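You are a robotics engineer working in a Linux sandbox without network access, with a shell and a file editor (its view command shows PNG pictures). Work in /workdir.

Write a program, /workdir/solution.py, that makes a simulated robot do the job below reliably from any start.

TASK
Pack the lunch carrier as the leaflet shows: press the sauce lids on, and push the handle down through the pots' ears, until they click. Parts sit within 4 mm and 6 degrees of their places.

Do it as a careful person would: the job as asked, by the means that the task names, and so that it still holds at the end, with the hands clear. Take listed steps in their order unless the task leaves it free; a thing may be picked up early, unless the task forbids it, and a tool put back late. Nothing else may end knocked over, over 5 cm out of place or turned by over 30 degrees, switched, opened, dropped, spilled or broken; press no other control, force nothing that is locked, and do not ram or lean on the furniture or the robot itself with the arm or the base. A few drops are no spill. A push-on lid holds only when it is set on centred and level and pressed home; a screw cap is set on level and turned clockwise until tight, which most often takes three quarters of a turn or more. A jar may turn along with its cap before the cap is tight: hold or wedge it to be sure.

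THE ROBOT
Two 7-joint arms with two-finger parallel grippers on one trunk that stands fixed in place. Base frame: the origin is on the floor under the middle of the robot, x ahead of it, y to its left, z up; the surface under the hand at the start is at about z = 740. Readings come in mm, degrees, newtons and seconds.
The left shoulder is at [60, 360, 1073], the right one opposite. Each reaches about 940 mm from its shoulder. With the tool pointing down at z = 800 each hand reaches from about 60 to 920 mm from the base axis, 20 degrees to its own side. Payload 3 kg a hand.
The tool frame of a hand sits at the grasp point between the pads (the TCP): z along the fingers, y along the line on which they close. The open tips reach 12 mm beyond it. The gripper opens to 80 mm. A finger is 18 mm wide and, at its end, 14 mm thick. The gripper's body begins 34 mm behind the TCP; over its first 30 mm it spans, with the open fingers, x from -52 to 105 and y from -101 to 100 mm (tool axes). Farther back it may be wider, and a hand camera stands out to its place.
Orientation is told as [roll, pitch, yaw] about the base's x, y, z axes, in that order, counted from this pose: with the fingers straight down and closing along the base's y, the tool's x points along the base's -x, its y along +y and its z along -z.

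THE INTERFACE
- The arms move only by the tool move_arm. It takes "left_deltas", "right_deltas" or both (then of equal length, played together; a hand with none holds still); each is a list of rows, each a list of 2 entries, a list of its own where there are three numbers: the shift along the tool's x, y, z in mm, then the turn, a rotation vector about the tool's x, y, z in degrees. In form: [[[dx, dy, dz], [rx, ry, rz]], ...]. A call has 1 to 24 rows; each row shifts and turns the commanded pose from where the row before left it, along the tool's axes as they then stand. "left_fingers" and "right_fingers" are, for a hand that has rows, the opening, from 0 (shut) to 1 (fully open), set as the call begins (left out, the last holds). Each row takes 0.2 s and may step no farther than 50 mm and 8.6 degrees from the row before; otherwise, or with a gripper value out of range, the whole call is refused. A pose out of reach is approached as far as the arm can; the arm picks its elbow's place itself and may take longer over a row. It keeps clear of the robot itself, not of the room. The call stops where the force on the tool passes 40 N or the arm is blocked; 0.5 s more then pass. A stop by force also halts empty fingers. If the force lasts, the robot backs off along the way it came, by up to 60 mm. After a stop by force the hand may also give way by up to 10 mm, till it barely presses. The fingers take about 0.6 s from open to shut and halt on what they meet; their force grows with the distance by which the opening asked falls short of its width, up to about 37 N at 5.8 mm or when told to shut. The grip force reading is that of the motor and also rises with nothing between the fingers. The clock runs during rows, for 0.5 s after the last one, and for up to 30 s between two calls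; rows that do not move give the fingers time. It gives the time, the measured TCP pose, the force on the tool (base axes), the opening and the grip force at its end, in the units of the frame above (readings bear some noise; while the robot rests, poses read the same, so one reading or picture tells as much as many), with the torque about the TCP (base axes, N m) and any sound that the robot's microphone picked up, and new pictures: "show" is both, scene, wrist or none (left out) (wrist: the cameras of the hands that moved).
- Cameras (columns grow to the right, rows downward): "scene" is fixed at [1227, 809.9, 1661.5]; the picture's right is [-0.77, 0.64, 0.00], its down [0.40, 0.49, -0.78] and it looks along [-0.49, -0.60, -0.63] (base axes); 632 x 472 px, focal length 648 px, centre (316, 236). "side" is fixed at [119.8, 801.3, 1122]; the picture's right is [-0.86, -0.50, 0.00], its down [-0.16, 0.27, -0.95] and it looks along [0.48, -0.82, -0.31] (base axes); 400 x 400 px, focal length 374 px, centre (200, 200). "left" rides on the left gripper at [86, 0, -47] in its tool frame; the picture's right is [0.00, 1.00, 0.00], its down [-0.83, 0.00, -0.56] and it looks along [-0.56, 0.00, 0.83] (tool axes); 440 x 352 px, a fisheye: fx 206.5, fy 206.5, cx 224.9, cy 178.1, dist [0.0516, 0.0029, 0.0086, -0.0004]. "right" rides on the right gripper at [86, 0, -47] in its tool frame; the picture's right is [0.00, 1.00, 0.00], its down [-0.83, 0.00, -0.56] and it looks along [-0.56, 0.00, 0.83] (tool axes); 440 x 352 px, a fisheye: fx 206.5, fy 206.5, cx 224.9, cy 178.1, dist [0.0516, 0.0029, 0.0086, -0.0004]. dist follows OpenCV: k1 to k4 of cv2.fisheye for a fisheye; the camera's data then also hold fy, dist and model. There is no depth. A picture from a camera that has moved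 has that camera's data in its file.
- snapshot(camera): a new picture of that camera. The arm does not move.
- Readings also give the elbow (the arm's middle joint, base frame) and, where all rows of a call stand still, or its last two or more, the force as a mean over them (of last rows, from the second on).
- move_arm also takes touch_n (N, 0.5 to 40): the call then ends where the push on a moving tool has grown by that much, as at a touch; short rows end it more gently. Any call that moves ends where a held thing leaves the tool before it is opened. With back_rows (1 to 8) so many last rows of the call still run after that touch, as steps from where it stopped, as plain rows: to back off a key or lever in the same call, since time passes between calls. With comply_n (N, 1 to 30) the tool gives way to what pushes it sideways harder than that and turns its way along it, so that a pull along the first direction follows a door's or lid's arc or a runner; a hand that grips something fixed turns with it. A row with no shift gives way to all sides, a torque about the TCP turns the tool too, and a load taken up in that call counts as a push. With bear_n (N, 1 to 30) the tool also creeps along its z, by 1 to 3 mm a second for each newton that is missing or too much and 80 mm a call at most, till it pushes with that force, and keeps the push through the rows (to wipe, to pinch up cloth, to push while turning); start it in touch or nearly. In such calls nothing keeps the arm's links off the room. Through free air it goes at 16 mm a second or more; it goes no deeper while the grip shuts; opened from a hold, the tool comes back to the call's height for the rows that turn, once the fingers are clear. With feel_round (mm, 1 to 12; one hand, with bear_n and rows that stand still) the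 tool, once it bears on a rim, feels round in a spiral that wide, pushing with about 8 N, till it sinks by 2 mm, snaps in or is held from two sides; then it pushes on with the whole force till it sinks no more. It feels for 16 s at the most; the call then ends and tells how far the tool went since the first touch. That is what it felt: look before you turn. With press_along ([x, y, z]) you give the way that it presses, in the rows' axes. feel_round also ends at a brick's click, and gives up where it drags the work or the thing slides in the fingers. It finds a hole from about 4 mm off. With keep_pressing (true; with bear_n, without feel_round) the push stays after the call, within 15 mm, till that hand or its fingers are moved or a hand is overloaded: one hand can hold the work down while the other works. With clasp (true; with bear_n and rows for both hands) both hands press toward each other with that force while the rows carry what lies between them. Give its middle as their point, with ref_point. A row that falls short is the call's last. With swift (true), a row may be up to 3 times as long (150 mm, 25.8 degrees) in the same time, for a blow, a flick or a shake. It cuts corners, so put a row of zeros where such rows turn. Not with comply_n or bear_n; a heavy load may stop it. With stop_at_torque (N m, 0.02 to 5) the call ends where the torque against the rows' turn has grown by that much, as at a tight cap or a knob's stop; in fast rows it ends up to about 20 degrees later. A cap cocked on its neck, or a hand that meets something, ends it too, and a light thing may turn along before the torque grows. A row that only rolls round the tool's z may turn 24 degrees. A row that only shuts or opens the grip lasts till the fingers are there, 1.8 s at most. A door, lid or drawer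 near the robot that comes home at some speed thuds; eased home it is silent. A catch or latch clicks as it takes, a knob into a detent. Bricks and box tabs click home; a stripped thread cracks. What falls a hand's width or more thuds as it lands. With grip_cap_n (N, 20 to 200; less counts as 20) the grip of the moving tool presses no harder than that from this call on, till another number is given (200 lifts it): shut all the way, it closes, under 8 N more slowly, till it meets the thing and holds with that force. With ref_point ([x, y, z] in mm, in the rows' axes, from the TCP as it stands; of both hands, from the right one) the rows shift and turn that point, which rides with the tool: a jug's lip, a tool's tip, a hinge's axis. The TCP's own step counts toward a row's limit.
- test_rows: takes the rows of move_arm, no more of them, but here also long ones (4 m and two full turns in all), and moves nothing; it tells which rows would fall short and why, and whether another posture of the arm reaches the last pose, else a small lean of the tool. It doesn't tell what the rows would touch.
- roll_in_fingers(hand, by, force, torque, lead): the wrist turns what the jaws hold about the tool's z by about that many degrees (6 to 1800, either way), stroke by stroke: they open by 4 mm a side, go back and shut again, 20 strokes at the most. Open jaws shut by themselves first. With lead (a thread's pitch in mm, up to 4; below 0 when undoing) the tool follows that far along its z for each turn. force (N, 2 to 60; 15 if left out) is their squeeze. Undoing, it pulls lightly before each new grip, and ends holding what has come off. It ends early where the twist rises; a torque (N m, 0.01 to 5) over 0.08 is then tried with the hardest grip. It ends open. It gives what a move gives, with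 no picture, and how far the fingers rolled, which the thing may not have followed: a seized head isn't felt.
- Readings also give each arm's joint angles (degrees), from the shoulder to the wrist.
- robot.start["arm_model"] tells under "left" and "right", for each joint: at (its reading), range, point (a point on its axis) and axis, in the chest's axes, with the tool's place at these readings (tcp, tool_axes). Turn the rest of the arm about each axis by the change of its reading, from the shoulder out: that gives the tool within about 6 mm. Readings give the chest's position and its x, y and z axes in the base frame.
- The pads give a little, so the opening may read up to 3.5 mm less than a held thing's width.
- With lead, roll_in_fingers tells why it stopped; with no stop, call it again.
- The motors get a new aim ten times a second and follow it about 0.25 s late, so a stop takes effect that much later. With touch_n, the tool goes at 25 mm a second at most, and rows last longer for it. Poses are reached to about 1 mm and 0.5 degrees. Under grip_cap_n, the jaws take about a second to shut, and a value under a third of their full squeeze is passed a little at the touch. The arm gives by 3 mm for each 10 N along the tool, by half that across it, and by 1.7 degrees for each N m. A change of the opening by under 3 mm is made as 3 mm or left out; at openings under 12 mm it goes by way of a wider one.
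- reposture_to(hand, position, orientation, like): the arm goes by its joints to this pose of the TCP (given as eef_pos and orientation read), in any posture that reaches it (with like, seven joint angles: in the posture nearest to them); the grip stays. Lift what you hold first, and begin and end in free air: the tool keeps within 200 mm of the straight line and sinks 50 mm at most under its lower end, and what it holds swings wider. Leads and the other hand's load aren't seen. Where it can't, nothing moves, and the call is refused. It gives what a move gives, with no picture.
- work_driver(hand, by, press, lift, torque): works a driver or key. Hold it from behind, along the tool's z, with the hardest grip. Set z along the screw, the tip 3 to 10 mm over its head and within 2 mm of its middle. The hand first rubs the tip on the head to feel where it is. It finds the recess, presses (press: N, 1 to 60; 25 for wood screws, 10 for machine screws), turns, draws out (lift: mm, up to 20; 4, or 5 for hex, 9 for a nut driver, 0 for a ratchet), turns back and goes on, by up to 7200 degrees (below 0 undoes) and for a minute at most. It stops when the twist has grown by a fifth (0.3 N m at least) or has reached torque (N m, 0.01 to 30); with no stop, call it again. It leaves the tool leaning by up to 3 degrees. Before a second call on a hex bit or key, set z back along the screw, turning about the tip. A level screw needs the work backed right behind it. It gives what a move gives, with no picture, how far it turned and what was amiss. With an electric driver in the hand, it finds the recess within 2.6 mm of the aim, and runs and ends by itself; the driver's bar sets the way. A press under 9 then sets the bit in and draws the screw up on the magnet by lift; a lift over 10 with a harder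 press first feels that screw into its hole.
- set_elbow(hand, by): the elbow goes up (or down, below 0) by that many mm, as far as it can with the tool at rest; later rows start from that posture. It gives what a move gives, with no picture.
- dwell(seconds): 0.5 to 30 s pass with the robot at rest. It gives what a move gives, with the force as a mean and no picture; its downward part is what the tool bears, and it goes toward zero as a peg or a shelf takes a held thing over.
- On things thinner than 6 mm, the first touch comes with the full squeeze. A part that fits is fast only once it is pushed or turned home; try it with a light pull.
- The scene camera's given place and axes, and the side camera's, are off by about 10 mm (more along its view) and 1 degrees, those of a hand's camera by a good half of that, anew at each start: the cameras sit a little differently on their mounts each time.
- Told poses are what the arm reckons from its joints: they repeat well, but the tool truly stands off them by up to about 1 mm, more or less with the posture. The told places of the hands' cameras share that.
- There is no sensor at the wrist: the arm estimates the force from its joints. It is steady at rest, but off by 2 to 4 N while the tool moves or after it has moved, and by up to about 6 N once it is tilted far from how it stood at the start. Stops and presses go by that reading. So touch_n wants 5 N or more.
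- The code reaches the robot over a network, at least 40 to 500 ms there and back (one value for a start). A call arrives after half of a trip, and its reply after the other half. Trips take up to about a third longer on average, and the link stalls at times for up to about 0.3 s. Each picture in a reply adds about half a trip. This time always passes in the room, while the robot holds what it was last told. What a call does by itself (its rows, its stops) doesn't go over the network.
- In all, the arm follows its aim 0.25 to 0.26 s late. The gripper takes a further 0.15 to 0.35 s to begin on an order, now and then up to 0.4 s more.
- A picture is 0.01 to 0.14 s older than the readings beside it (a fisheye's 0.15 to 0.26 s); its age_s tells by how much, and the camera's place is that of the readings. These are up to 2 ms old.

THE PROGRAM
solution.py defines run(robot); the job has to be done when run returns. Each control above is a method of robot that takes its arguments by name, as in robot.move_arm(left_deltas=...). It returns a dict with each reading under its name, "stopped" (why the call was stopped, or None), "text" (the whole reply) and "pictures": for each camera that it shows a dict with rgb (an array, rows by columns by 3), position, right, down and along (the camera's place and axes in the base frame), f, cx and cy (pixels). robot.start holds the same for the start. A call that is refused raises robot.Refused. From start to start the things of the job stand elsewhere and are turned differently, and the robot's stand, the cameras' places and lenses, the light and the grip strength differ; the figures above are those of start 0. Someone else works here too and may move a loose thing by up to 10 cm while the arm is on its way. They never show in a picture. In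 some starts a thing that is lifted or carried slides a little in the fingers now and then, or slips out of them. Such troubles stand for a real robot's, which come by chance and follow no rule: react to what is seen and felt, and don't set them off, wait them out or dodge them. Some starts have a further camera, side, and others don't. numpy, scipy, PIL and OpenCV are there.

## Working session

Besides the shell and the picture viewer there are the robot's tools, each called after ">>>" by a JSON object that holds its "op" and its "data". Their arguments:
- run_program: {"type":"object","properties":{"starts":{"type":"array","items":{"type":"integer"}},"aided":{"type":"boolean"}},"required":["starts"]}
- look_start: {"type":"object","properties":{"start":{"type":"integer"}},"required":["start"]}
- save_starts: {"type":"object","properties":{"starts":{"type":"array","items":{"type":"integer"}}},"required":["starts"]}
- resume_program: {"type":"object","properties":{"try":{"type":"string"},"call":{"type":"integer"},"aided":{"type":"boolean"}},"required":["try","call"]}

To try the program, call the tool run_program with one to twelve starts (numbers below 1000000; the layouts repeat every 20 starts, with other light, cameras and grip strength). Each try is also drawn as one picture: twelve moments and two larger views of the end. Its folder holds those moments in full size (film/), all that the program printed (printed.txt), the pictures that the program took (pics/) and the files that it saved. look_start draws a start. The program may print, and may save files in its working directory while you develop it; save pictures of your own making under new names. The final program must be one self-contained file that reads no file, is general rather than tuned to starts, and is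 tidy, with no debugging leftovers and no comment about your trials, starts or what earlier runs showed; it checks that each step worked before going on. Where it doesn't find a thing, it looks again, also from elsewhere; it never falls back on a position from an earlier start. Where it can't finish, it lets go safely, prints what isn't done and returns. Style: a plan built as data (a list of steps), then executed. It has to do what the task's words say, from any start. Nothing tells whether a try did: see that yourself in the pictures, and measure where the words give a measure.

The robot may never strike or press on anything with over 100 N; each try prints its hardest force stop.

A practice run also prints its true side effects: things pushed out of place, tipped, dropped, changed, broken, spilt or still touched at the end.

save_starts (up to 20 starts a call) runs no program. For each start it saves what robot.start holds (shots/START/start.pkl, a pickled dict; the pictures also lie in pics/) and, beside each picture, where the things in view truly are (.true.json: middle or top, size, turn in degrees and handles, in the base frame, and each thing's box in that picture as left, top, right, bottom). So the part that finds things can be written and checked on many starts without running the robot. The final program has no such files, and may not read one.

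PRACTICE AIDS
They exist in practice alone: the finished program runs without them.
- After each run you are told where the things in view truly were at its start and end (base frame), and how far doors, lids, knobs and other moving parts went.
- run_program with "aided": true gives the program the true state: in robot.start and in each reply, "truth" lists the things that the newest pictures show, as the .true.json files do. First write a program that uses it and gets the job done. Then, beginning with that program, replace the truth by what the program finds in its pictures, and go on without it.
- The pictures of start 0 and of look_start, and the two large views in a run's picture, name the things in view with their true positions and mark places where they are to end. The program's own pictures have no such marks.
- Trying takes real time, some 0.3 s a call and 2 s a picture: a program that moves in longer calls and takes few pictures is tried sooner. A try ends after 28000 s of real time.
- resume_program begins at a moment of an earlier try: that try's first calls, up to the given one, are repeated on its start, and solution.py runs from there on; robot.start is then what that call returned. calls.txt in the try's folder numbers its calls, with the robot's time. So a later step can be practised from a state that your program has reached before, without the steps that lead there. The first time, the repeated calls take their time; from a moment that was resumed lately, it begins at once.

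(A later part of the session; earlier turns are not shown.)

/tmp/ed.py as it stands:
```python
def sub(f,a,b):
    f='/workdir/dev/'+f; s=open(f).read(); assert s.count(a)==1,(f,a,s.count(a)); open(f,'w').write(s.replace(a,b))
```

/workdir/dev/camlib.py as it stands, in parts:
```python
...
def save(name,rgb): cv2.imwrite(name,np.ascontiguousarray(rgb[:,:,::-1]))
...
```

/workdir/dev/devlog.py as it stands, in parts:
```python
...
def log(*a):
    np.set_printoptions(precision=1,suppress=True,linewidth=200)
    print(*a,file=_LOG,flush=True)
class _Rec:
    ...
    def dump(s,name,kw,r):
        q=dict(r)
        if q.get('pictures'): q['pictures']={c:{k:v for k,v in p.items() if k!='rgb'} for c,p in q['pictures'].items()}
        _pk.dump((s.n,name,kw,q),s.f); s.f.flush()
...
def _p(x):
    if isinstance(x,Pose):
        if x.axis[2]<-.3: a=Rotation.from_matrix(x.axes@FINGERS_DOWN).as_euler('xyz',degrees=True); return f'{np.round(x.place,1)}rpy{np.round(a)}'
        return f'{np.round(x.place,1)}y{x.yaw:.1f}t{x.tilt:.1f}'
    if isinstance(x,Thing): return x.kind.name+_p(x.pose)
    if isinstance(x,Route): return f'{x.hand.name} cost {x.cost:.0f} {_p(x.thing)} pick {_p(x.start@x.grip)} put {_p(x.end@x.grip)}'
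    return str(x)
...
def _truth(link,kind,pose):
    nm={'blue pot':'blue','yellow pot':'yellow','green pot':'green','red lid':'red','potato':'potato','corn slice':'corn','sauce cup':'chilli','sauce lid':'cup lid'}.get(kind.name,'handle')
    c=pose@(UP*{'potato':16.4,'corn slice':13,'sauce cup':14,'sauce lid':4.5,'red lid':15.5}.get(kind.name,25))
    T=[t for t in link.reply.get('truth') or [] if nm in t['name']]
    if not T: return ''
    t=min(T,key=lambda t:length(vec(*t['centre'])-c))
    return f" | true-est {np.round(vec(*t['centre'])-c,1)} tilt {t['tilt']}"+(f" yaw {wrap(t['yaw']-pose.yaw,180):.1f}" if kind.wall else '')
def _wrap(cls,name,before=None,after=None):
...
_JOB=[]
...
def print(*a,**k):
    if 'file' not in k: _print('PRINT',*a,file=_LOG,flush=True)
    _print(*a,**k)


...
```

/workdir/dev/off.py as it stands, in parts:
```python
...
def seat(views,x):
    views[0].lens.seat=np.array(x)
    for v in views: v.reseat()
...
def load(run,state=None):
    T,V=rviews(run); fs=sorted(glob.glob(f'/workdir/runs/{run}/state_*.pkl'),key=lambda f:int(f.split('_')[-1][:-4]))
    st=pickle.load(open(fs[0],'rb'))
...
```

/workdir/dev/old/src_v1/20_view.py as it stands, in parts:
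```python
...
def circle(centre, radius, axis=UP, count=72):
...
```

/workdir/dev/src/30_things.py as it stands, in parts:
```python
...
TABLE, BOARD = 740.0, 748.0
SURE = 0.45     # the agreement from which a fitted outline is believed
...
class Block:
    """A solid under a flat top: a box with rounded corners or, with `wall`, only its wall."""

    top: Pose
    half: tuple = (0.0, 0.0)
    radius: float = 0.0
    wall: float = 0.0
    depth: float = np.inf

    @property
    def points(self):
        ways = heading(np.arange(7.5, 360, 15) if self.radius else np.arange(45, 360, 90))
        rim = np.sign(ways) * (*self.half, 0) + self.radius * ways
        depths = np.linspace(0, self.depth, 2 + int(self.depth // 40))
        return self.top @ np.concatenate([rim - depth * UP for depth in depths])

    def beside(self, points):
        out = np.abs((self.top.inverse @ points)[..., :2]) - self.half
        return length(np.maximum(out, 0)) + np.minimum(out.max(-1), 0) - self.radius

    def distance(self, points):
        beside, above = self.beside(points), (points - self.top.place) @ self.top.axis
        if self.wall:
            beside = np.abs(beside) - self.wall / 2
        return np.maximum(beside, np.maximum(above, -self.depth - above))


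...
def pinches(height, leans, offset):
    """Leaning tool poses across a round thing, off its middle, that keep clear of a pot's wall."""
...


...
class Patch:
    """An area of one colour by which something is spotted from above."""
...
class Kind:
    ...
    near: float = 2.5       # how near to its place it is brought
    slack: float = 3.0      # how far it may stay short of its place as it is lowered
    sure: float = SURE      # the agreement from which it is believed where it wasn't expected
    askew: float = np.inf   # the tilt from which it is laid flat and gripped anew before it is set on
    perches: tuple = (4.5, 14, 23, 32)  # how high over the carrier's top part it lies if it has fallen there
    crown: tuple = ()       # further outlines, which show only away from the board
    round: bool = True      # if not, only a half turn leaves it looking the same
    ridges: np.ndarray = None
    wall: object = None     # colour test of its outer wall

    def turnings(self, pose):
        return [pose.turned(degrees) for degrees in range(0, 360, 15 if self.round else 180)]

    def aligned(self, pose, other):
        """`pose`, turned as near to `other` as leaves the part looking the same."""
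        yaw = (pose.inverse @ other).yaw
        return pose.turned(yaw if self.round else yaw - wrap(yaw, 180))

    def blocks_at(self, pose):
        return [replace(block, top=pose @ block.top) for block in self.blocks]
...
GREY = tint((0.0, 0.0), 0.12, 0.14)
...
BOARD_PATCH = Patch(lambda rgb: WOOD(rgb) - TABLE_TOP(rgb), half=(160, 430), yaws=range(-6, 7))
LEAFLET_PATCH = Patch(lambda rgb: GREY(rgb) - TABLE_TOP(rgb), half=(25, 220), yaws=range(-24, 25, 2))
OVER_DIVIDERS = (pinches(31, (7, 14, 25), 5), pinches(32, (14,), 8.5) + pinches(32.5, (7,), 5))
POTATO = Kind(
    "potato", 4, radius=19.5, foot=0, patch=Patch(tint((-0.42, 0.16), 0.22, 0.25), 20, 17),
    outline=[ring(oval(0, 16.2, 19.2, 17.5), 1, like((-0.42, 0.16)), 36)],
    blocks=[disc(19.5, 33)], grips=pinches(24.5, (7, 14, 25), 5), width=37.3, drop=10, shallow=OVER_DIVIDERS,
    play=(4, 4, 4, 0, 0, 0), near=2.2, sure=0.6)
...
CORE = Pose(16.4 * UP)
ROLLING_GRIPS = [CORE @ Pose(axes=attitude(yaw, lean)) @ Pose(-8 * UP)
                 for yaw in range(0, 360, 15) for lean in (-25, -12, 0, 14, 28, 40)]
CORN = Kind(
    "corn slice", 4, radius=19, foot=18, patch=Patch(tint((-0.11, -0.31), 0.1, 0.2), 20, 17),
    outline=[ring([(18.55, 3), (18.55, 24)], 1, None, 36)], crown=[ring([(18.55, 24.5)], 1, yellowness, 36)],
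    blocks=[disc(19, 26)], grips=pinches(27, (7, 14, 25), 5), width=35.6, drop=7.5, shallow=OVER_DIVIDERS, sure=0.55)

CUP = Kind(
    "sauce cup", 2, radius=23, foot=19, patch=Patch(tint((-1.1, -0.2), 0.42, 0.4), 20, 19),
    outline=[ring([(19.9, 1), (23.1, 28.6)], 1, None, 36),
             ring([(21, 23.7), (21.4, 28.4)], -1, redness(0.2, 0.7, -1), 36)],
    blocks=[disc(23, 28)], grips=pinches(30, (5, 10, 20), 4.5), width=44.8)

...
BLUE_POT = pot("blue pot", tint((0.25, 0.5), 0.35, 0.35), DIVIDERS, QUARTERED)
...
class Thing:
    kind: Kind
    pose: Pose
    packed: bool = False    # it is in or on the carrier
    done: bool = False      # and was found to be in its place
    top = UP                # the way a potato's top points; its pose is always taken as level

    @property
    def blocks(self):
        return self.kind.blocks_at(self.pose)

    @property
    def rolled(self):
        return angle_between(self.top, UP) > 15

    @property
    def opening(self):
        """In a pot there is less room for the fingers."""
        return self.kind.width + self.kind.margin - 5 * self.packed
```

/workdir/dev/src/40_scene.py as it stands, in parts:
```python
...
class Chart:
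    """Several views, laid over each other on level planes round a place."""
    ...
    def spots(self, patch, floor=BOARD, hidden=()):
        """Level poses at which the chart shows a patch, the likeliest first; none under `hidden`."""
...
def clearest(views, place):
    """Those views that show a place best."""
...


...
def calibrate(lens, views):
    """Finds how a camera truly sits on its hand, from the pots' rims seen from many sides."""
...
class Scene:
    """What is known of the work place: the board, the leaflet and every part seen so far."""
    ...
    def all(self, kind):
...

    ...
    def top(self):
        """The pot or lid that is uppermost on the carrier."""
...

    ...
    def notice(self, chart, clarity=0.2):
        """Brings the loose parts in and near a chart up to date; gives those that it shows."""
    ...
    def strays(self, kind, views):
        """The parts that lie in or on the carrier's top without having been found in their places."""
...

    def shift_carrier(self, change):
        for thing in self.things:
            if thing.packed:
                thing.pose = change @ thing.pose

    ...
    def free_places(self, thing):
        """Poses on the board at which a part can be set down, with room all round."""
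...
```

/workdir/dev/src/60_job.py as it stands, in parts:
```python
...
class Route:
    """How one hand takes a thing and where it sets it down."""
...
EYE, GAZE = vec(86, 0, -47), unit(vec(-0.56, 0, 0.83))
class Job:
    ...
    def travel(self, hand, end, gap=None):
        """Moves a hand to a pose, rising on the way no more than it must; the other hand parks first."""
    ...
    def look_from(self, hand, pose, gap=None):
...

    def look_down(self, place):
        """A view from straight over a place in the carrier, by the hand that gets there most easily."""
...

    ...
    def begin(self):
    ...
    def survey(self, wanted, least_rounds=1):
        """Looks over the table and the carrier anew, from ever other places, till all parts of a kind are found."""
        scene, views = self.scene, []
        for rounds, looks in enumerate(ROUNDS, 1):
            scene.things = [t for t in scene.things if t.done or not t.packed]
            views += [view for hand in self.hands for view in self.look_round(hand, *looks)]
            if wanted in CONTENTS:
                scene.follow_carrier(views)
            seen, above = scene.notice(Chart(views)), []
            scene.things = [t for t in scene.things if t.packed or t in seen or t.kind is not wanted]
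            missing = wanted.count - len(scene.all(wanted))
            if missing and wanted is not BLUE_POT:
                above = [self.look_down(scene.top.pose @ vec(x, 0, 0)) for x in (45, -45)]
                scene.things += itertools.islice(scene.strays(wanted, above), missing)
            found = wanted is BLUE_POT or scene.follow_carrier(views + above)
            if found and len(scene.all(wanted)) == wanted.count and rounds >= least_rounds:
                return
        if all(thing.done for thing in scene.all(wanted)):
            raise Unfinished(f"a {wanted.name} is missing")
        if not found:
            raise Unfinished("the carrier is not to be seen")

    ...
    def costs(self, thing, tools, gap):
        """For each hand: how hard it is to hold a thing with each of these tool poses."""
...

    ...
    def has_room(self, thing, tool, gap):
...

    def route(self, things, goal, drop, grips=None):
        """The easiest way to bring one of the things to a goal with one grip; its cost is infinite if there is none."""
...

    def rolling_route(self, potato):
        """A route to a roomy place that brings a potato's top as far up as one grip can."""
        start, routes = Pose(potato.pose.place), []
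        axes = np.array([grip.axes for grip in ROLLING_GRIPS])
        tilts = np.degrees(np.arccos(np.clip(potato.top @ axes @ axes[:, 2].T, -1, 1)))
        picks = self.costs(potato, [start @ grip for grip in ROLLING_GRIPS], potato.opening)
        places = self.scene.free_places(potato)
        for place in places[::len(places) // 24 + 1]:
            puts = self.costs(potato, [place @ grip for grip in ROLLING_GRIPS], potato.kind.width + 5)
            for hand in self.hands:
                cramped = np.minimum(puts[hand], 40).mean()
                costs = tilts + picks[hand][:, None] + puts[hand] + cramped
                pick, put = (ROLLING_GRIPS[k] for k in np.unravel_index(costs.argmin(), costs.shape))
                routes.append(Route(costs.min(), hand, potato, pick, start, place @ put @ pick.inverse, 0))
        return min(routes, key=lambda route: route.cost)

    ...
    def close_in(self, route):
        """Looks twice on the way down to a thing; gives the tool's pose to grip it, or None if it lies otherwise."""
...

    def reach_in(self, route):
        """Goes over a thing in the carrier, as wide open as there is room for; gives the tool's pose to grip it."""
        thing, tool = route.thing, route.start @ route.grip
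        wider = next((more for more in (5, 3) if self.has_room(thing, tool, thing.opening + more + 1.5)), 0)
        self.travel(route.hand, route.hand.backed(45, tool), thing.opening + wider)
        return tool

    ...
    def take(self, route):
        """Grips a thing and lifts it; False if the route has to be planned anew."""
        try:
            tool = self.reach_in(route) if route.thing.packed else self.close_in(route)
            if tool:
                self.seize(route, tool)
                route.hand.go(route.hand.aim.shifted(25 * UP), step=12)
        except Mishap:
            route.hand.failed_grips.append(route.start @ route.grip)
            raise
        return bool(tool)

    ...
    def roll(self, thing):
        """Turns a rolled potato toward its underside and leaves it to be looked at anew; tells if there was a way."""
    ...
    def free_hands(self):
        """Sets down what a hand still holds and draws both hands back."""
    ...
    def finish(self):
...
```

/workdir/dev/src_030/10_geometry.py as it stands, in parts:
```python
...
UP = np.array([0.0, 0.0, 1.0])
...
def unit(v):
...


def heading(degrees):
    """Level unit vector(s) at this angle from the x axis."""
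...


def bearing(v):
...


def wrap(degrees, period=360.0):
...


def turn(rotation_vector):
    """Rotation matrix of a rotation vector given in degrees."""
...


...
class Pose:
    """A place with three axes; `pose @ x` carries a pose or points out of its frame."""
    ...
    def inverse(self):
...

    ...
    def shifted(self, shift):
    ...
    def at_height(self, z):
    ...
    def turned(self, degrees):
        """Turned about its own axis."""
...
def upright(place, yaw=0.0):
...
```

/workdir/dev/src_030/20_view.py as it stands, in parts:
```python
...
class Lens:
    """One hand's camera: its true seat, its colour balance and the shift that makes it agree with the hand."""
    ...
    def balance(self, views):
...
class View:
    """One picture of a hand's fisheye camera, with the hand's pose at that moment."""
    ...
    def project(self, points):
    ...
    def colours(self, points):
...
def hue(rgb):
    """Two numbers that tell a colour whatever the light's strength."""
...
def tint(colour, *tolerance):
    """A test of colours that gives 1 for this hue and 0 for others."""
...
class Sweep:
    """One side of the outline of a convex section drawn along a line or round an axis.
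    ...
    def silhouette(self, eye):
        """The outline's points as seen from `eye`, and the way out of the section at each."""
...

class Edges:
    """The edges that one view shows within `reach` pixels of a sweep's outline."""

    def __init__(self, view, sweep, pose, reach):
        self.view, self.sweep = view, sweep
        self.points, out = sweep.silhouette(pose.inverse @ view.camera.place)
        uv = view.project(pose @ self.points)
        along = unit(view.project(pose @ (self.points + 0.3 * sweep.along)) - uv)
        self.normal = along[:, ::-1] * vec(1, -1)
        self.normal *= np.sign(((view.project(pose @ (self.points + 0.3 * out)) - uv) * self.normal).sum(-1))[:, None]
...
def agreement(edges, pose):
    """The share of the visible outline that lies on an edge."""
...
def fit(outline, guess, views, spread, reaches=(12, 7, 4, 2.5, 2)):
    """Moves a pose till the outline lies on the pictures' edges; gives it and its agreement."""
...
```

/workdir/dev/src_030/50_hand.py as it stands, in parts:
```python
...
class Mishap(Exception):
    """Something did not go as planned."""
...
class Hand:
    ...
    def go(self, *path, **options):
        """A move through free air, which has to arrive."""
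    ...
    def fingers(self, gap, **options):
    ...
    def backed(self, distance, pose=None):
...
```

```bash
cd /workdir/dev; cp -r src src_035; cat /tmp/ed.py; cat > /tmp/e1.py <<'EOF'
import sys; sys.path.insert(0,'/tmp')
from ed import sub
sub('src/20_view.py','''class Edges:
''','''def flanks(middle, low, high, tall):
    """Outline of a round thing, with these radii at its two ends, that lies on its side with its top toward x."""
    ways, arc = heading(np.arange(0, 360, 10)), np.arange(-5, 6)
    lying = middle @ Pose(axes=turn((0, np.degrees(np.arctan2(tall, high - low)), 0)))
    rims = lying @ (low * ways - tall / 2 * UP), lying @ (high * ways + tall / 2 * UP)
    sides, ends = np.linspace(*rims, 18)[2:-2], np.stack([rim[k] for rim in rims for k in (arc, 18 - arc)], 1)
    return [Sweep(corners, np.tile(along, (len(corners), 1)), side, None)
            for corners, along in ((sides, vec(1, 0, 0)), (ends, vec(0, 1, 0))) for side in (1, -1)]


class Edges:
''')
sub('src/30_things.py','''    wall: object = None     # colour test of its outer wall
''','''    wall: object = None     # colour test of its outer wall
    side_patch: Patch = None    # how it looks where it has toppled over
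    side_outline: list = None
''')
sub('src/30_things.py','''grips=pinches(27, (7, 14, 25), 5), width=35.6, drop=7.5, shallow=OVER_DIVIDERS, sure=0.55)''',
'''grips=pinches(27, (7, 14, 25), 5), width=35.6, drop=7.5, shallow=OVER_DIVIDERS, sure=0.55,
    side_patch=Patch(tint((-0.15, -0.9), 0.2, 0.5), 28, 15), side_outline=flanks(CORE, 18.55, 18.55, 25))''')
sub('src/30_things.py','''grips=pinches(30, (5, 10, 20), 4.5), width=44.8)''','''grips=pinches(30, (5, 10, 20), 4.5), width=44.8,
    side_patch=Patch(GREY, 30, 17), side_outline=flanks(CORE, 19.9, 23.1, 28))''')
sub('src/30_things.py','''    top = UP                # the way a potato's top points; its pose is always taken as level
''','''    top = UP                # the way its top points once it has rolled over; its pose is then still taken as level
''')
sub('src/40_scene.py','''    def shift_carrier(self, change):
''','''    def examine_toppled(self, thing, views):
        """Fits a thing that lies on its side, whichever way its top points; gives the agreement."""
        kind, place = thing.kind, thing.pose.place
        height = (BOARD if self.board.beside(place) < 0 else TABLE) + (kind.foot + kind.radius) / 2 - CORE.place[2]
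        guesses = (upright(place, yaw).at_height(height) for yaw in range(0, 360, 20))
        thing.pose, agreed = max((fit(kind.side_outline, guess, views, (8, 8, 1, 0, 0, 15)) for guess in guesses),
                                 key=lambda f: f[1])
        thing.top = heading(thing.pose.yaw)
        return agreed

    def toppled(self, kind, chart):
        """The parts that lie on their sides on the board or the table."""
        known = [self.leaflet] + [Block(t.pose.shifted(50 * UP), radius=t.kind.foot + 10) for t in self.things]
        for spot in itertools.islice(chart.spots(kind.side_patch, hidden=known), kind.count + 3):
            thing = Thing(kind, spot)
            if self.examine_toppled(thing, clearest(chart.views, spot.place)) > kind.sure:
                yield thing

    def shift_carrier(self, change):
''')
sub('src/60_job.py','''            seen, above = scene.notice(Chart(views)), []
            scene.things = [t for t in scene.things if t.packed or t in seen or t.kind is not wanted]
            missing = wanted.count - len(scene.all(wanted))
            if missing and wanted is not BLUE_POT:
                above = [self.look_down(scene.top.pose @ vec(x, 0, 0)) for x in (45, -45)]
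                scene.things += itertools.islice(scene.strays(wanted, above), missing)
''','''            chart, above = Chart(views), []
            seen = scene.notice(chart)
            scene.things = [t for t in scene.things if t.packed or t in seen or t.kind is not wanted]
            missing = wanted.count - len(scene.all(wanted))
            if missing and wanted is not BLUE_POT:
                above = [self.look_down(scene.top.pose @ vec(x, 0, 0)) for x in (45, -45)]
                toppled = scene.toppled(wanted, chart) if wanted.side_patch else ()
                scene.things += itertools.islice(itertools.chain(scene.strays(wanted, above), toppled), missing)
''')
sub('src/60_job.py','''    def rolling_route(self, potato):
        """A route to a roomy place that brings a potato's top as far up as one grip can."""
        start, routes = Pose(potato.pose.place), []
        axes = np.array([grip.axes for grip in ROLLING_GRIPS])
        tilts = np.degrees(np.arccos(np.clip(potato.top @ axes @ axes[:, 2].T, -1, 1)))
        picks = self.costs(potato, [start @ grip for grip in ROLLING_GRIPS], potato.opening)
        places = self.scene.free_places(potato)
        for place in places[::len(places) // 24 + 1]:
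            puts = self.costs(potato, [place @ grip for grip in ROLLING_GRIPS], potato.kind.width + 5)
''','''    def rolling_route(self, thing):
        """A route to a roomy place that brings a thing's top as far up as one grip can."""
        start, routes = upright(thing.pose.place, bearing(thing.top)), []
        axes = np.array([grip.axes for grip in ROLLING_GRIPS])
        tops = thing.top @ start.axes @ axes
        tilts = np.degrees(np.arccos(np.clip(tops @ axes[:, 2].T, -1, 1)))
        if thing.toppled:
            tilts[np.abs(tops[:, 1]) > 0.1] = np.inf
        picks = self.costs(thing, [start @ grip for grip in ROLLING_GRIPS], thing.opening)
        places = self.scene.free_places(thing)
        for place in places[::len(places) // 24 + 1]:
            puts = self.costs(thing, [place @ grip for grip in ROLLING_GRIPS], thing.kind.width + 5)
''')
sub('src/60_job.py','Route(costs.min(), hand, potato, pick,','Route(costs.min(), hand, thing, pick,')
sub('src/30_things.py','''    @property
    def opening(self):''','''    @property
    def toppled(self):
        return self.rolled and self.kind is not POTATO

    @property
    def opening(self):''')
sub('src/60_job.py','''    def reach_in(self, route):
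''','''    def close_in_toppled(self, route):
        """The same for a thing that lies on its side."""
        hand, thing, tool, views = route.hand, route.thing, route.start @ route.grip, []
        for pose in (tool.shifted(130 * UP), hand.backed(45, tool)):
            views.append(self.look_from(hand, pose, thing.opening))
            if self.scene.examine_toppled(thing, views) < SURE:
                raise Mishap(f"the toppled {thing.kind.name} is not where it was seen")
            if abs((route.start.inverse @ thing.pose).yaw) > 20:
                return None
        route.start = thing.pose
        return thing.pose @ route.grip if self.has_room(thing, thing.pose @ route.grip, hand.gap) else None

    def reach_in(self, route):
''')
sub('src/60_job.py','''            tool = self.reach_in(route) if route.thing.packed else self.close_in(route)
''','''            close_in = self.close_in_toppled if route.thing.toppled else self.close_in
            tool = self.reach_in(route) if route.thing.packed else close_in(route)
''')
EOF
python3 /tmp/e1.py; grep -n "def roll" -A16 src/60_job.py | tail -18; cat mock.py | head -80; cat lg.sh; cat ../runs/035_start1031/pics/384_right.json
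```

```text
def sub(f,a,b):
    f='/workdir/dev/'+f; s=open(f).read(); assert s.count(a)==1,(f,a,s.count(a)); open(f,'w').write(s.replace(a,b))
--
323:    def roll(self, thing):
324-        """Turns a rolled potato toward its underside and leaves it to be looked at anew; tells if there was a way."""
325-        route = thing.rolled and self.rolls_left and self.rolling_route(thing)
326-        if not route or route.cost == np.inf:
327-            return False
328-        self.rolls_left -= 1
329-        try:
330-            if self.take(route):
331-                self.set_aside(route.hand, route.end)
332-                thing.pose = Pose((thing.pose @ CORE).place - CORE.place)
333-        finally:
334-            thing.top = UP
335-        return True
336-
337-    def set_on(self, route, holder, place):
338-        """Sets the load on its place, as measured just before; two like measures of it are averaged."""
339-        hand, kind, end = route.hand, route.thing.kind, route.end
# mock.py layouts : run the job on an ideal robot, with perception patched out
import sys,os,pickle,time,numpy as np, camlib
os.chdir('/tmp')
G={}; exec(compile(open('/workdir/solution.py').read(),'/workdir/solution.py','exec'),G); globals().update({k:v for k,v in G.items() if k not in('print','__name__')})
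NM={BLUE_POT:'blue',YELLOW_POT:'yellow',GREEN_POT:'green',RED_LID:'red',POTATO:'potato',CORN:'corn',CUP:'chilli',SAUCE_LID:'cup lid'}
PIC=pickle.load(open('/workdir/shots/0/start.pkl','rb'))['pictures']['right']
def scene_of(s):
    T=camlib.truth(s); y0=[t for t in T if 'yellow' in t['name']][0]['centre'][1]-175
    sc=Scene(Pose((600,y0,748)),upright((819,-42,740),2) if s==2 else Pose((830,y0,740)))
    for k,n in NM.items():
        for t in T:
            if n in t['name']:
                p=upright(vec(*t['centre'][:2],t['centre'][2]-t['size'][2]/2),0 if k.round else t['yaw'])
                if t['tilt'] and k is not POTATO:
                    c=vec(*t['centre']); st=4*np.eye(3); o=unit(sc.board.beside(c+st)-sc.board.beside(c-st)); R=turn(np.cross(UP,o)*t['tilt']); p=Pose(c-R[:,2]*t['size'][2]/2,R)
                if k is POTATO: p=Pose(vec(*t['centre'])-16.4*UP)
                sc.things.append(Thing(k,p,k is BLUE_POT,k is BLUE_POT))
    sc.things.append(Thing(HANDLE,Pose((681,y0-335,756),LYING))); return sc
class R:
    class Refused(Exception): pass
    def __init__(s):
        s.P={'left':Pose((480,520,1040),attitude()),'right':Pose((480,-520,1040),attitude())}; s.g={'left':80,'right':80}; s.t=0; s.n=0; s.start=s.rep(); s.worst=[]
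    def rep(s,**k):
        r={'t':s.t,'chest position':[0,0,1073],'stopped':None,'text':'','pictures':{},**k}
        for h,p in s.P.items():
            r[h+'_eef_pos']=p.place.tolist(); r[h+'_orientation']=Rotation.from_matrix(p.axes@FINGERS_DOWN).as_euler('xyz',degrees=True).round(2).tolist()
            r[h+'_finger_gap']=s.g[h]; r[h+'_grasp_force']=20; r[h+'_force']=[0,0,0]; r[h+'_joint angles']=[0]*7
            A=p.axes; r['pictures'][h]=dict(PIC,position=p@vec(86,0,-47),right=A@vec(0,1,0),down=A@vec(-.83,0,-.56),along=A@vec(-.56,0,.83))
        return r
    def move_arm(s,**k):
        h='left' if 'left_deltas' in k else 'right'; job=G['_JOB'][-1]; hand=job.hands[h=='left']; rows=k[h+'_deltas']; assert 0<len(rows)<=24
        if h+'_fingers' in k:
            s.g[h]=80*k[h+'_fingers']
            if s.g[h]==0 and 'grip_cap_n' in k: s.g[h]=14 if R.kind is None or (R.kind is HANDLE and s.P[h].place[2]>900) else R.kind.width
        for d,t in rows:
            assert length(vec(*d))<=50 and length(vec(*t))<=8.6,(d,t)
            s.P[h]=s.P[h]@Pose(d,turn(t))
            if hand.strain(s.P[h])==np.inf: s.worst.append(f'reach{s.P[h].place.round()}')
            if job.scene:
                pts=s.P[h]@gripper(s.g[h])
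                for t in job.scene.things+[None]:
                    if t is hand.load or (t and t.kind is R.kind): continue
                    d=min(b.distance(pts).min() for b in (t.blocks if t else job.scene.blocks()[:3]))
                    if d<-0.5: s.worst.append(f'hit {t.kind.name if t else "ground"} {d:.0f} with {R.kind and R.kind.name} in {[f.name for f in __import__("traceback").extract_stack() if f.name not in ("g","f","move","move_arm","go")][-3:]}')
        s.t+=0.2*len(rows)+1; s.n+=1
        return s.rep(**({'heard':'snap'} if 'bear_n' in k else {}))
G['fit']=lambda o,g,v,s,r=None:(g,.8); G['fit_yaw']=lambda r,p,v,w:p
Scene.notice=lambda s,*a,**k:list(s.things); Scene.examine=lambda s,k,spot,v:(spot,0.)
def _top(pose,views):
    t=min(G['_JOB'][-1].scene.all(POTATO),key=lambda t:apart(t.pose.place,pose.place))
    if t.pose.place[2]<745 and not R.rolled:
        R.rolled=True; a=np.radians(R.rng.choice([180,162,130,100,64])); return np.sin(a)*heading(R.rng.uniform(0,360))+np.cos(a)*UP
    return R.next.pop(id(t),t.top)
G['potato_top']=_top; R.rng=np.random.default_rng(); R.next={}
_rr=Job.rolling_route
def rr(s,t): r=_rr(s,t); R.next[id(t)]=r.end.axes@t.top; R.out.append(f'<{angle_between(t.top,UP):.0f}>{angle_between(r.end.axes@t.top,UP):.0f}'); return r
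Job.rolling_route=rr
_t=Job.take
def take(s,r): R.kind=r.thing.kind; R.out.append(f'{R.kind.name[:2] if R.kind is not SAUCE_LID else "li"}{r.hand.name[0].upper()}{r.cost:.0f}/{180-r.grip.tilt:.0f}'); return _t(s,r)
Job.take=take
if __name__=='__main__':
  for s in map(int,sys.argv[1:]):
    def begin(j): j.scene=scene_of(s)
    Job.begin=begin; R.out=[]; R.rolled=False; R.kind=None; r=R(); t0=time.time(); G['run'](r)
    print(s,f'{time.time()-t0:.0f}s sim {r.t:.0f} calls {r.n}',' '.join(R.out),sorted(set(r.worst))[:6])
#!/bin/bash
# lg.sh run start : condensed log
grep -v '^   #' /workdir/runs/$1_start$2/log.txt | grep -v 'THREAD True calls [34] \|STATE\|TAG set\|TAG inspect\|SCENE\|FOLLOW True' | sed 's/  */ /g' | cut -c1-${3:-150}
{"position": [549.8, -140.3, 1077.3], "right": [-0.0, 1.0, -0.0037], "down": [0.9447, 0.0013, 0.328], "along": [0.328, -0.0035, -0.9447], "f": 206.5, "cx": 224.9, "cy": 178.1, "fy": 206.5, "dist": [0.0516, 0.0029, 0.0086, -0.0004], "model": "fisheye", "age_s": 0.203}
```

```bash
cd /workdir/dev; cat src/*.py > /tmp/cur.py; cat > t_top.py <<'EOF'
import sys,json,glob,numpy as np,time
from PIL import Image
exec(open('/tmp/cur.py').read())
d='/workdir/runs/035_start1031/pics/'
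CAM=Pose(EYE,np.stack([vec(0,1,0),unit(vec(-.83,0,-.56)),GAZE],1))
L={'left':Lens(),'right':Lens()}
def view(n):
    f=glob.glob(d+f'{n:03d}_*.json')[0]; j=json.load(open(f)); j['rgb']=np.array(Image.open(f[:-4]+'png'))[...,:3]
    h=f.split('_')[-1][:-5]; v=View(j,Pose(),80,L[h]); v.hand_pose=v.told@CAM.inverse; v.h=h; return v
ns=sorted({int(f.split('/')[-1][:3]) for f in glob.glob(d+'*.json')})[1:]
print(ns[:20])
for h in L:
    vs=[v for v in map(view,ns[:18]) if v.h==h]; L[h].balance(vs[:3]); print(h,len(vs),calibrate(L[h],vs),L[h].seat.round(1))
ch=Chart([view(n) for n in ns[:18]]); board=next(ch.spots(BOARD_PATCH)); leaf=next(s for s in ch.spots(LEAFLET_PATCH,TABLE) if s.place[0]>board.place[0])
sc=Scene(board,leaf)
for ks in ([384,387,389,392,394,396],[384,387,389,392,394,396,403,405,408,410,413,415,417],[384,387,389,392,394,396,403,405,408,410,413,415,417,424,426,429,431,434,436,438]):
    ch=Chart([view(n) for n in ks]); t0=time.time()
    for spot in itertools.islice(ch.spots(CUP.side_patch,hidden=[sc.leaflet]),5):
        t=Thing(CUP,spot); vs=clearest(ch.views,spot.place); a=sc.examine_toppled(t,vs)
        b=fit(CUP.side_outline,t.pose.turned(180),vs,(8,8,1,0,0,15))
        print(spot.place.round(),round(a,2),t.pose.place.round(1),round(t.pose.yaw),'flip',round(b[1],2),round(b[0].yaw),hue(vs[-1].colours(spot.place[None]+35*UP)).round(2))
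    print(time.time()-t0)
import pickle; pickle.dump(dict(L={h:(l.seat,l.gain) for h,l in L.items()},board=(board.place,board.axes),leaf=(leaf.place,leaf.axes)),open('/tmp/s1031.pkl','wb'))
t=Thing(CUP,Pose((677,-74,748))); vs=clearest(ch.views,t.pose.place); sc.examine_toppled(t,vs); out=[]
for v in vs+[view(399)]:
    im=cv2.resize(np.array(v.rgb,np.uint8),None,fx=5,fy=5,interpolation=cv2.INTER_CUBIC)
    for s in CUP.side_outline:
        for p in v.project(t.pose@s.silhouette(t.pose.inverse@v.camera.place)[0]): cv2.circle(im,tuple(((p+.5)*5).astype(int)),1,(0,0,255),-1)
    c=((v.project(t.pose@CORE.place))*5).astype(int); out.append(np.pad(im,((130,130),(130,130),(0,0)))[c[1]:c[1]+260,c[0]:c[0]+260])
Image.fromarray(np.hstack(out)).save('/workdir/v/top.png')
EOF
python3 t_top.py
```

```text
[4, 6, 9, 12, 14, 17, 20, 22, 25, 29, 32, 35, 38, 40, 43, 46, 48, 51, 55, 58]
left 9 True [ 4.8  2.4  4.7 -0.3  0.1 -0.4]
right 9 True [ 1.1 -7.5  8.4  0.2 -0.4  0.1]
[678. -72. 748.] 0.93 [675.7 -75.  752.9] -29 flip 0.61 149 [[0.   0.02]]
[390. 552. 748.] 0.43 [400.3 562.3 744.6] 93 flip 0.37 -92 [[-0.06 -0.03]]
[402. -54. 748.] 0.6 [387.1 -68.3 744.6] 95 flip 0.56 -93 [[-0.05  0.02]]
[ 405. -576.  748.] 0.37 [ 389.  -577.7  744.6] 101 flip 0.37 -90 [[-0.05 -0.  ]]
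[378.  69. 748.] 0.52 [386.6  77.  744.5] -92 flip 0.52 96 [[-0.1  -0.04]]
5.574712038040161
[678. -72. 748.] 0.95 [675.7 -75.  753. ] -29 flip 0.67 149 [[0.   0.02]]
[ 393. -270.  748.] 0.37 [ 384.4 -278.3  744.1] 98 flip 0.36 -83 [[-0.08 -0.03]]
[393. -66. 748.] 0.46 [389.  -59.2 744.4] -179 flip 0.41 -1 [[0.02 0.08]]
[ 396. -468.  748.] 0.47 [ 384.9 -459.7  744.2] 95 flip 0.47 -92 [[-0.07 -0.05]]
[942. 501. 748.] 0.5 [930.9 513.4 744.5] -91 flip 0.49 89 [[-0.04  0.06]]
8.384310245513916
[675. -72. 748.] 0.95 [675.7 -74.8 753.2] -28 flip 0.58 151 [[0.01 0.03]]
[942. 552. 748.] 0.4 [955.  558.5 744.8] -114 flip 0.3 74 [[-0.04  0.03]]
[942. 504. 748.] 0.46 [953.3 508.5 744.6] 88 flip 0.43 -93 [[-0.04 -0.01]]
[792.  27. 748.] 0.53 [808.4  31.8 744.5] 6 flip 0.46 -172 [[-0.02  0.01]]
[ 393. -270.  748.] 0.37 [ 384.4 -278.3  744.1] 98 flip 0.36 -83 [[-0.08 -0.03]]
7.5546650886535645
```

View /workdir/v/top.png

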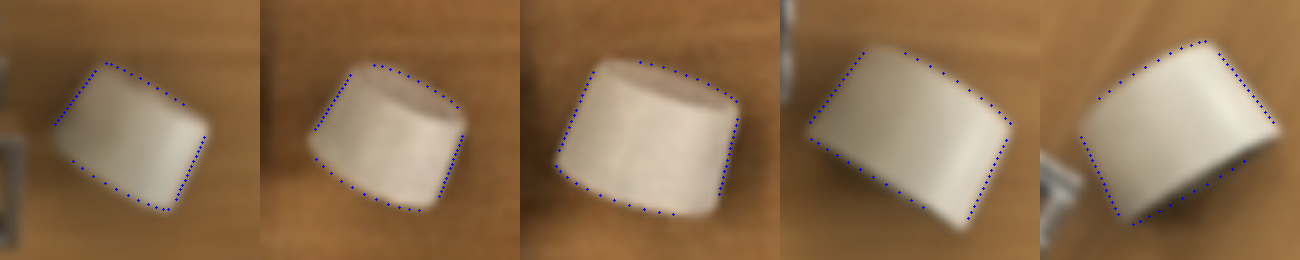

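```bash
cd /workdir/dev; cat > /tmp/e2.py <<'EOF'
import sys; sys.path.insert(0,'/tmp')
from ed import sub
sub('src/40_scene.py','clearest(chart.views, spot.place)) > kind.sure:\n                yield thing','clearest(chart.views, spot.place)) > 0.7:\n                yield thing')
sub('src/60_job.py','''            if self.scene.examine_toppled(thing, views) < SURE:
                raise Mishap(f"the toppled {thing.kind.name} is not where it was seen")
            if abs((route.start.inverse @ thing.pose).yaw) > 20:
                return None
        route.start = thing.pose
        return thing.pose @ route.grip if self.has_room(thing, thing.pose @ route.grip, hand.gap) else None
''','''            if self.scene.examine_toppled(thing, views) < SURE or abs(thing.top @ route.start.axes[:, 1]) > 0.3:
                raise Mishap(f"the toppled {thing.kind.name} does not lie as it was seen")
        tool = thing.kind.aligned(thing.pose, route.start) @ route.grip
        return tool if self.has_room(thing, tool, hand.gap) else None
''')
EOF
echo skip; cat > /tmp/e2.py <<'EOF'
import sys; sys.path.insert(0,'/tmp')
from ed import sub
sub('src/40_scene.py','clearest(chart.views, spot.place)) > kind.sure:\n                yield thing','clearest(chart.views, spot.place)) > 0.7:\n                yield thing')
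sub('src/60_job.py','''            if self.scene.examine_toppled(thing, views) < SURE:
                raise Mishap(f"the toppled {thing.kind.name} is not where it was seen")
            if abs((route.start.inverse @ thing.pose).yaw) > 20:
                return None
        route.start = thing.pose
        return thing.pose @ route.grip if self.has_room(thing, thing.pose @ route.grip, hand.gap) else None
''','''            if self.scene.examine_toppled(thing, views) < SURE or abs(wrap(thing.pose.yaw - route.start.yaw)) > 20:
                raise Mishap(f"the toppled {thing.kind.name} does not lie as it was seen")
        route.start = thing.pose
        return thing.pose @ route.grip if self.has_room(thing, thing.pose @ route.grip, hand.gap) else None
''')
EOF
python3 /tmp/e2.py
cat > topple.py <<'EOF'


import random as _rnd
def _et(s,m,r,t,v): return f'TOPPLED {r:.2f} {_p(t)} n{len(v)}'+_truth(_JOB[0].link,t.kind,t.pose)
_wrap(Scene,'examine_toppled',None,_et)
def _topple(job,thing):
    log('TAG topple',_p(thing))
    best=None
    for yaw in _rnd.sample(range(0,360,30),4):
        thing.top=heading(yaw); r=job.rolling_route(thing); thing.top=UP
        if best is None or r.cost<best.cost: best=r
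    r=best; old=thing.pose; thing.pose=old
    if r.cost==np.inf or not job.take(r): return
    hand=r.hand; tool=r.end@hand.held.inverse
    lean=tool@Pose(axes=turn((0,0,0)))
    more=[tool@Pose(axes=turn((0,a,0))) for a in (14,-14)]
    tool=max(more,key=lambda p:(p@hand.held).tilt)
    job.travel(hand,tool.shifted(70*UP)); hand.go(tool.shifted(30*UP),step=12)
    hand.load=None; thing.pose=Pose(r.end@CORE.place-CORE.place)
    hand.fingers(70); hand.go(hand.aim.shifted(90*UP))
def run(robot):
    job=Job(_Rec(robot)); job.begin(); sc=job.scene
    for kind,n in ((CUP,2),(CORN,2)):
        for thing in sc.all(kind)[:n]:
            try: _topple(job,thing)
            except Mishap as m: print('topple',m); job.free_hands()
            for k in range(4):
                try:
                    job.free_hands(); job.survey(kind)
                    log('TRUTH',[(np.round(t['centre']).tolist(),round(t['tilt'])) for t in job.link.reply['truth'] if ('chilli' if kind is CUP else 'corn') in t['name']])
                    ts=[t for t in sc.all(kind) if t.rolled]
                    print(kind.name,'known',len(sc.all(kind)),'toppled',len(ts))
                    if not ts: break
                    job.roll(ts[0])
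                except (Mishap,Unfinished) as m: print('right',m)
                if job.link.reply['t']>1100: return job.finish()
    job.finish()
EOF
./mk.sh devlog.py topple.py
```

```text
skip
```

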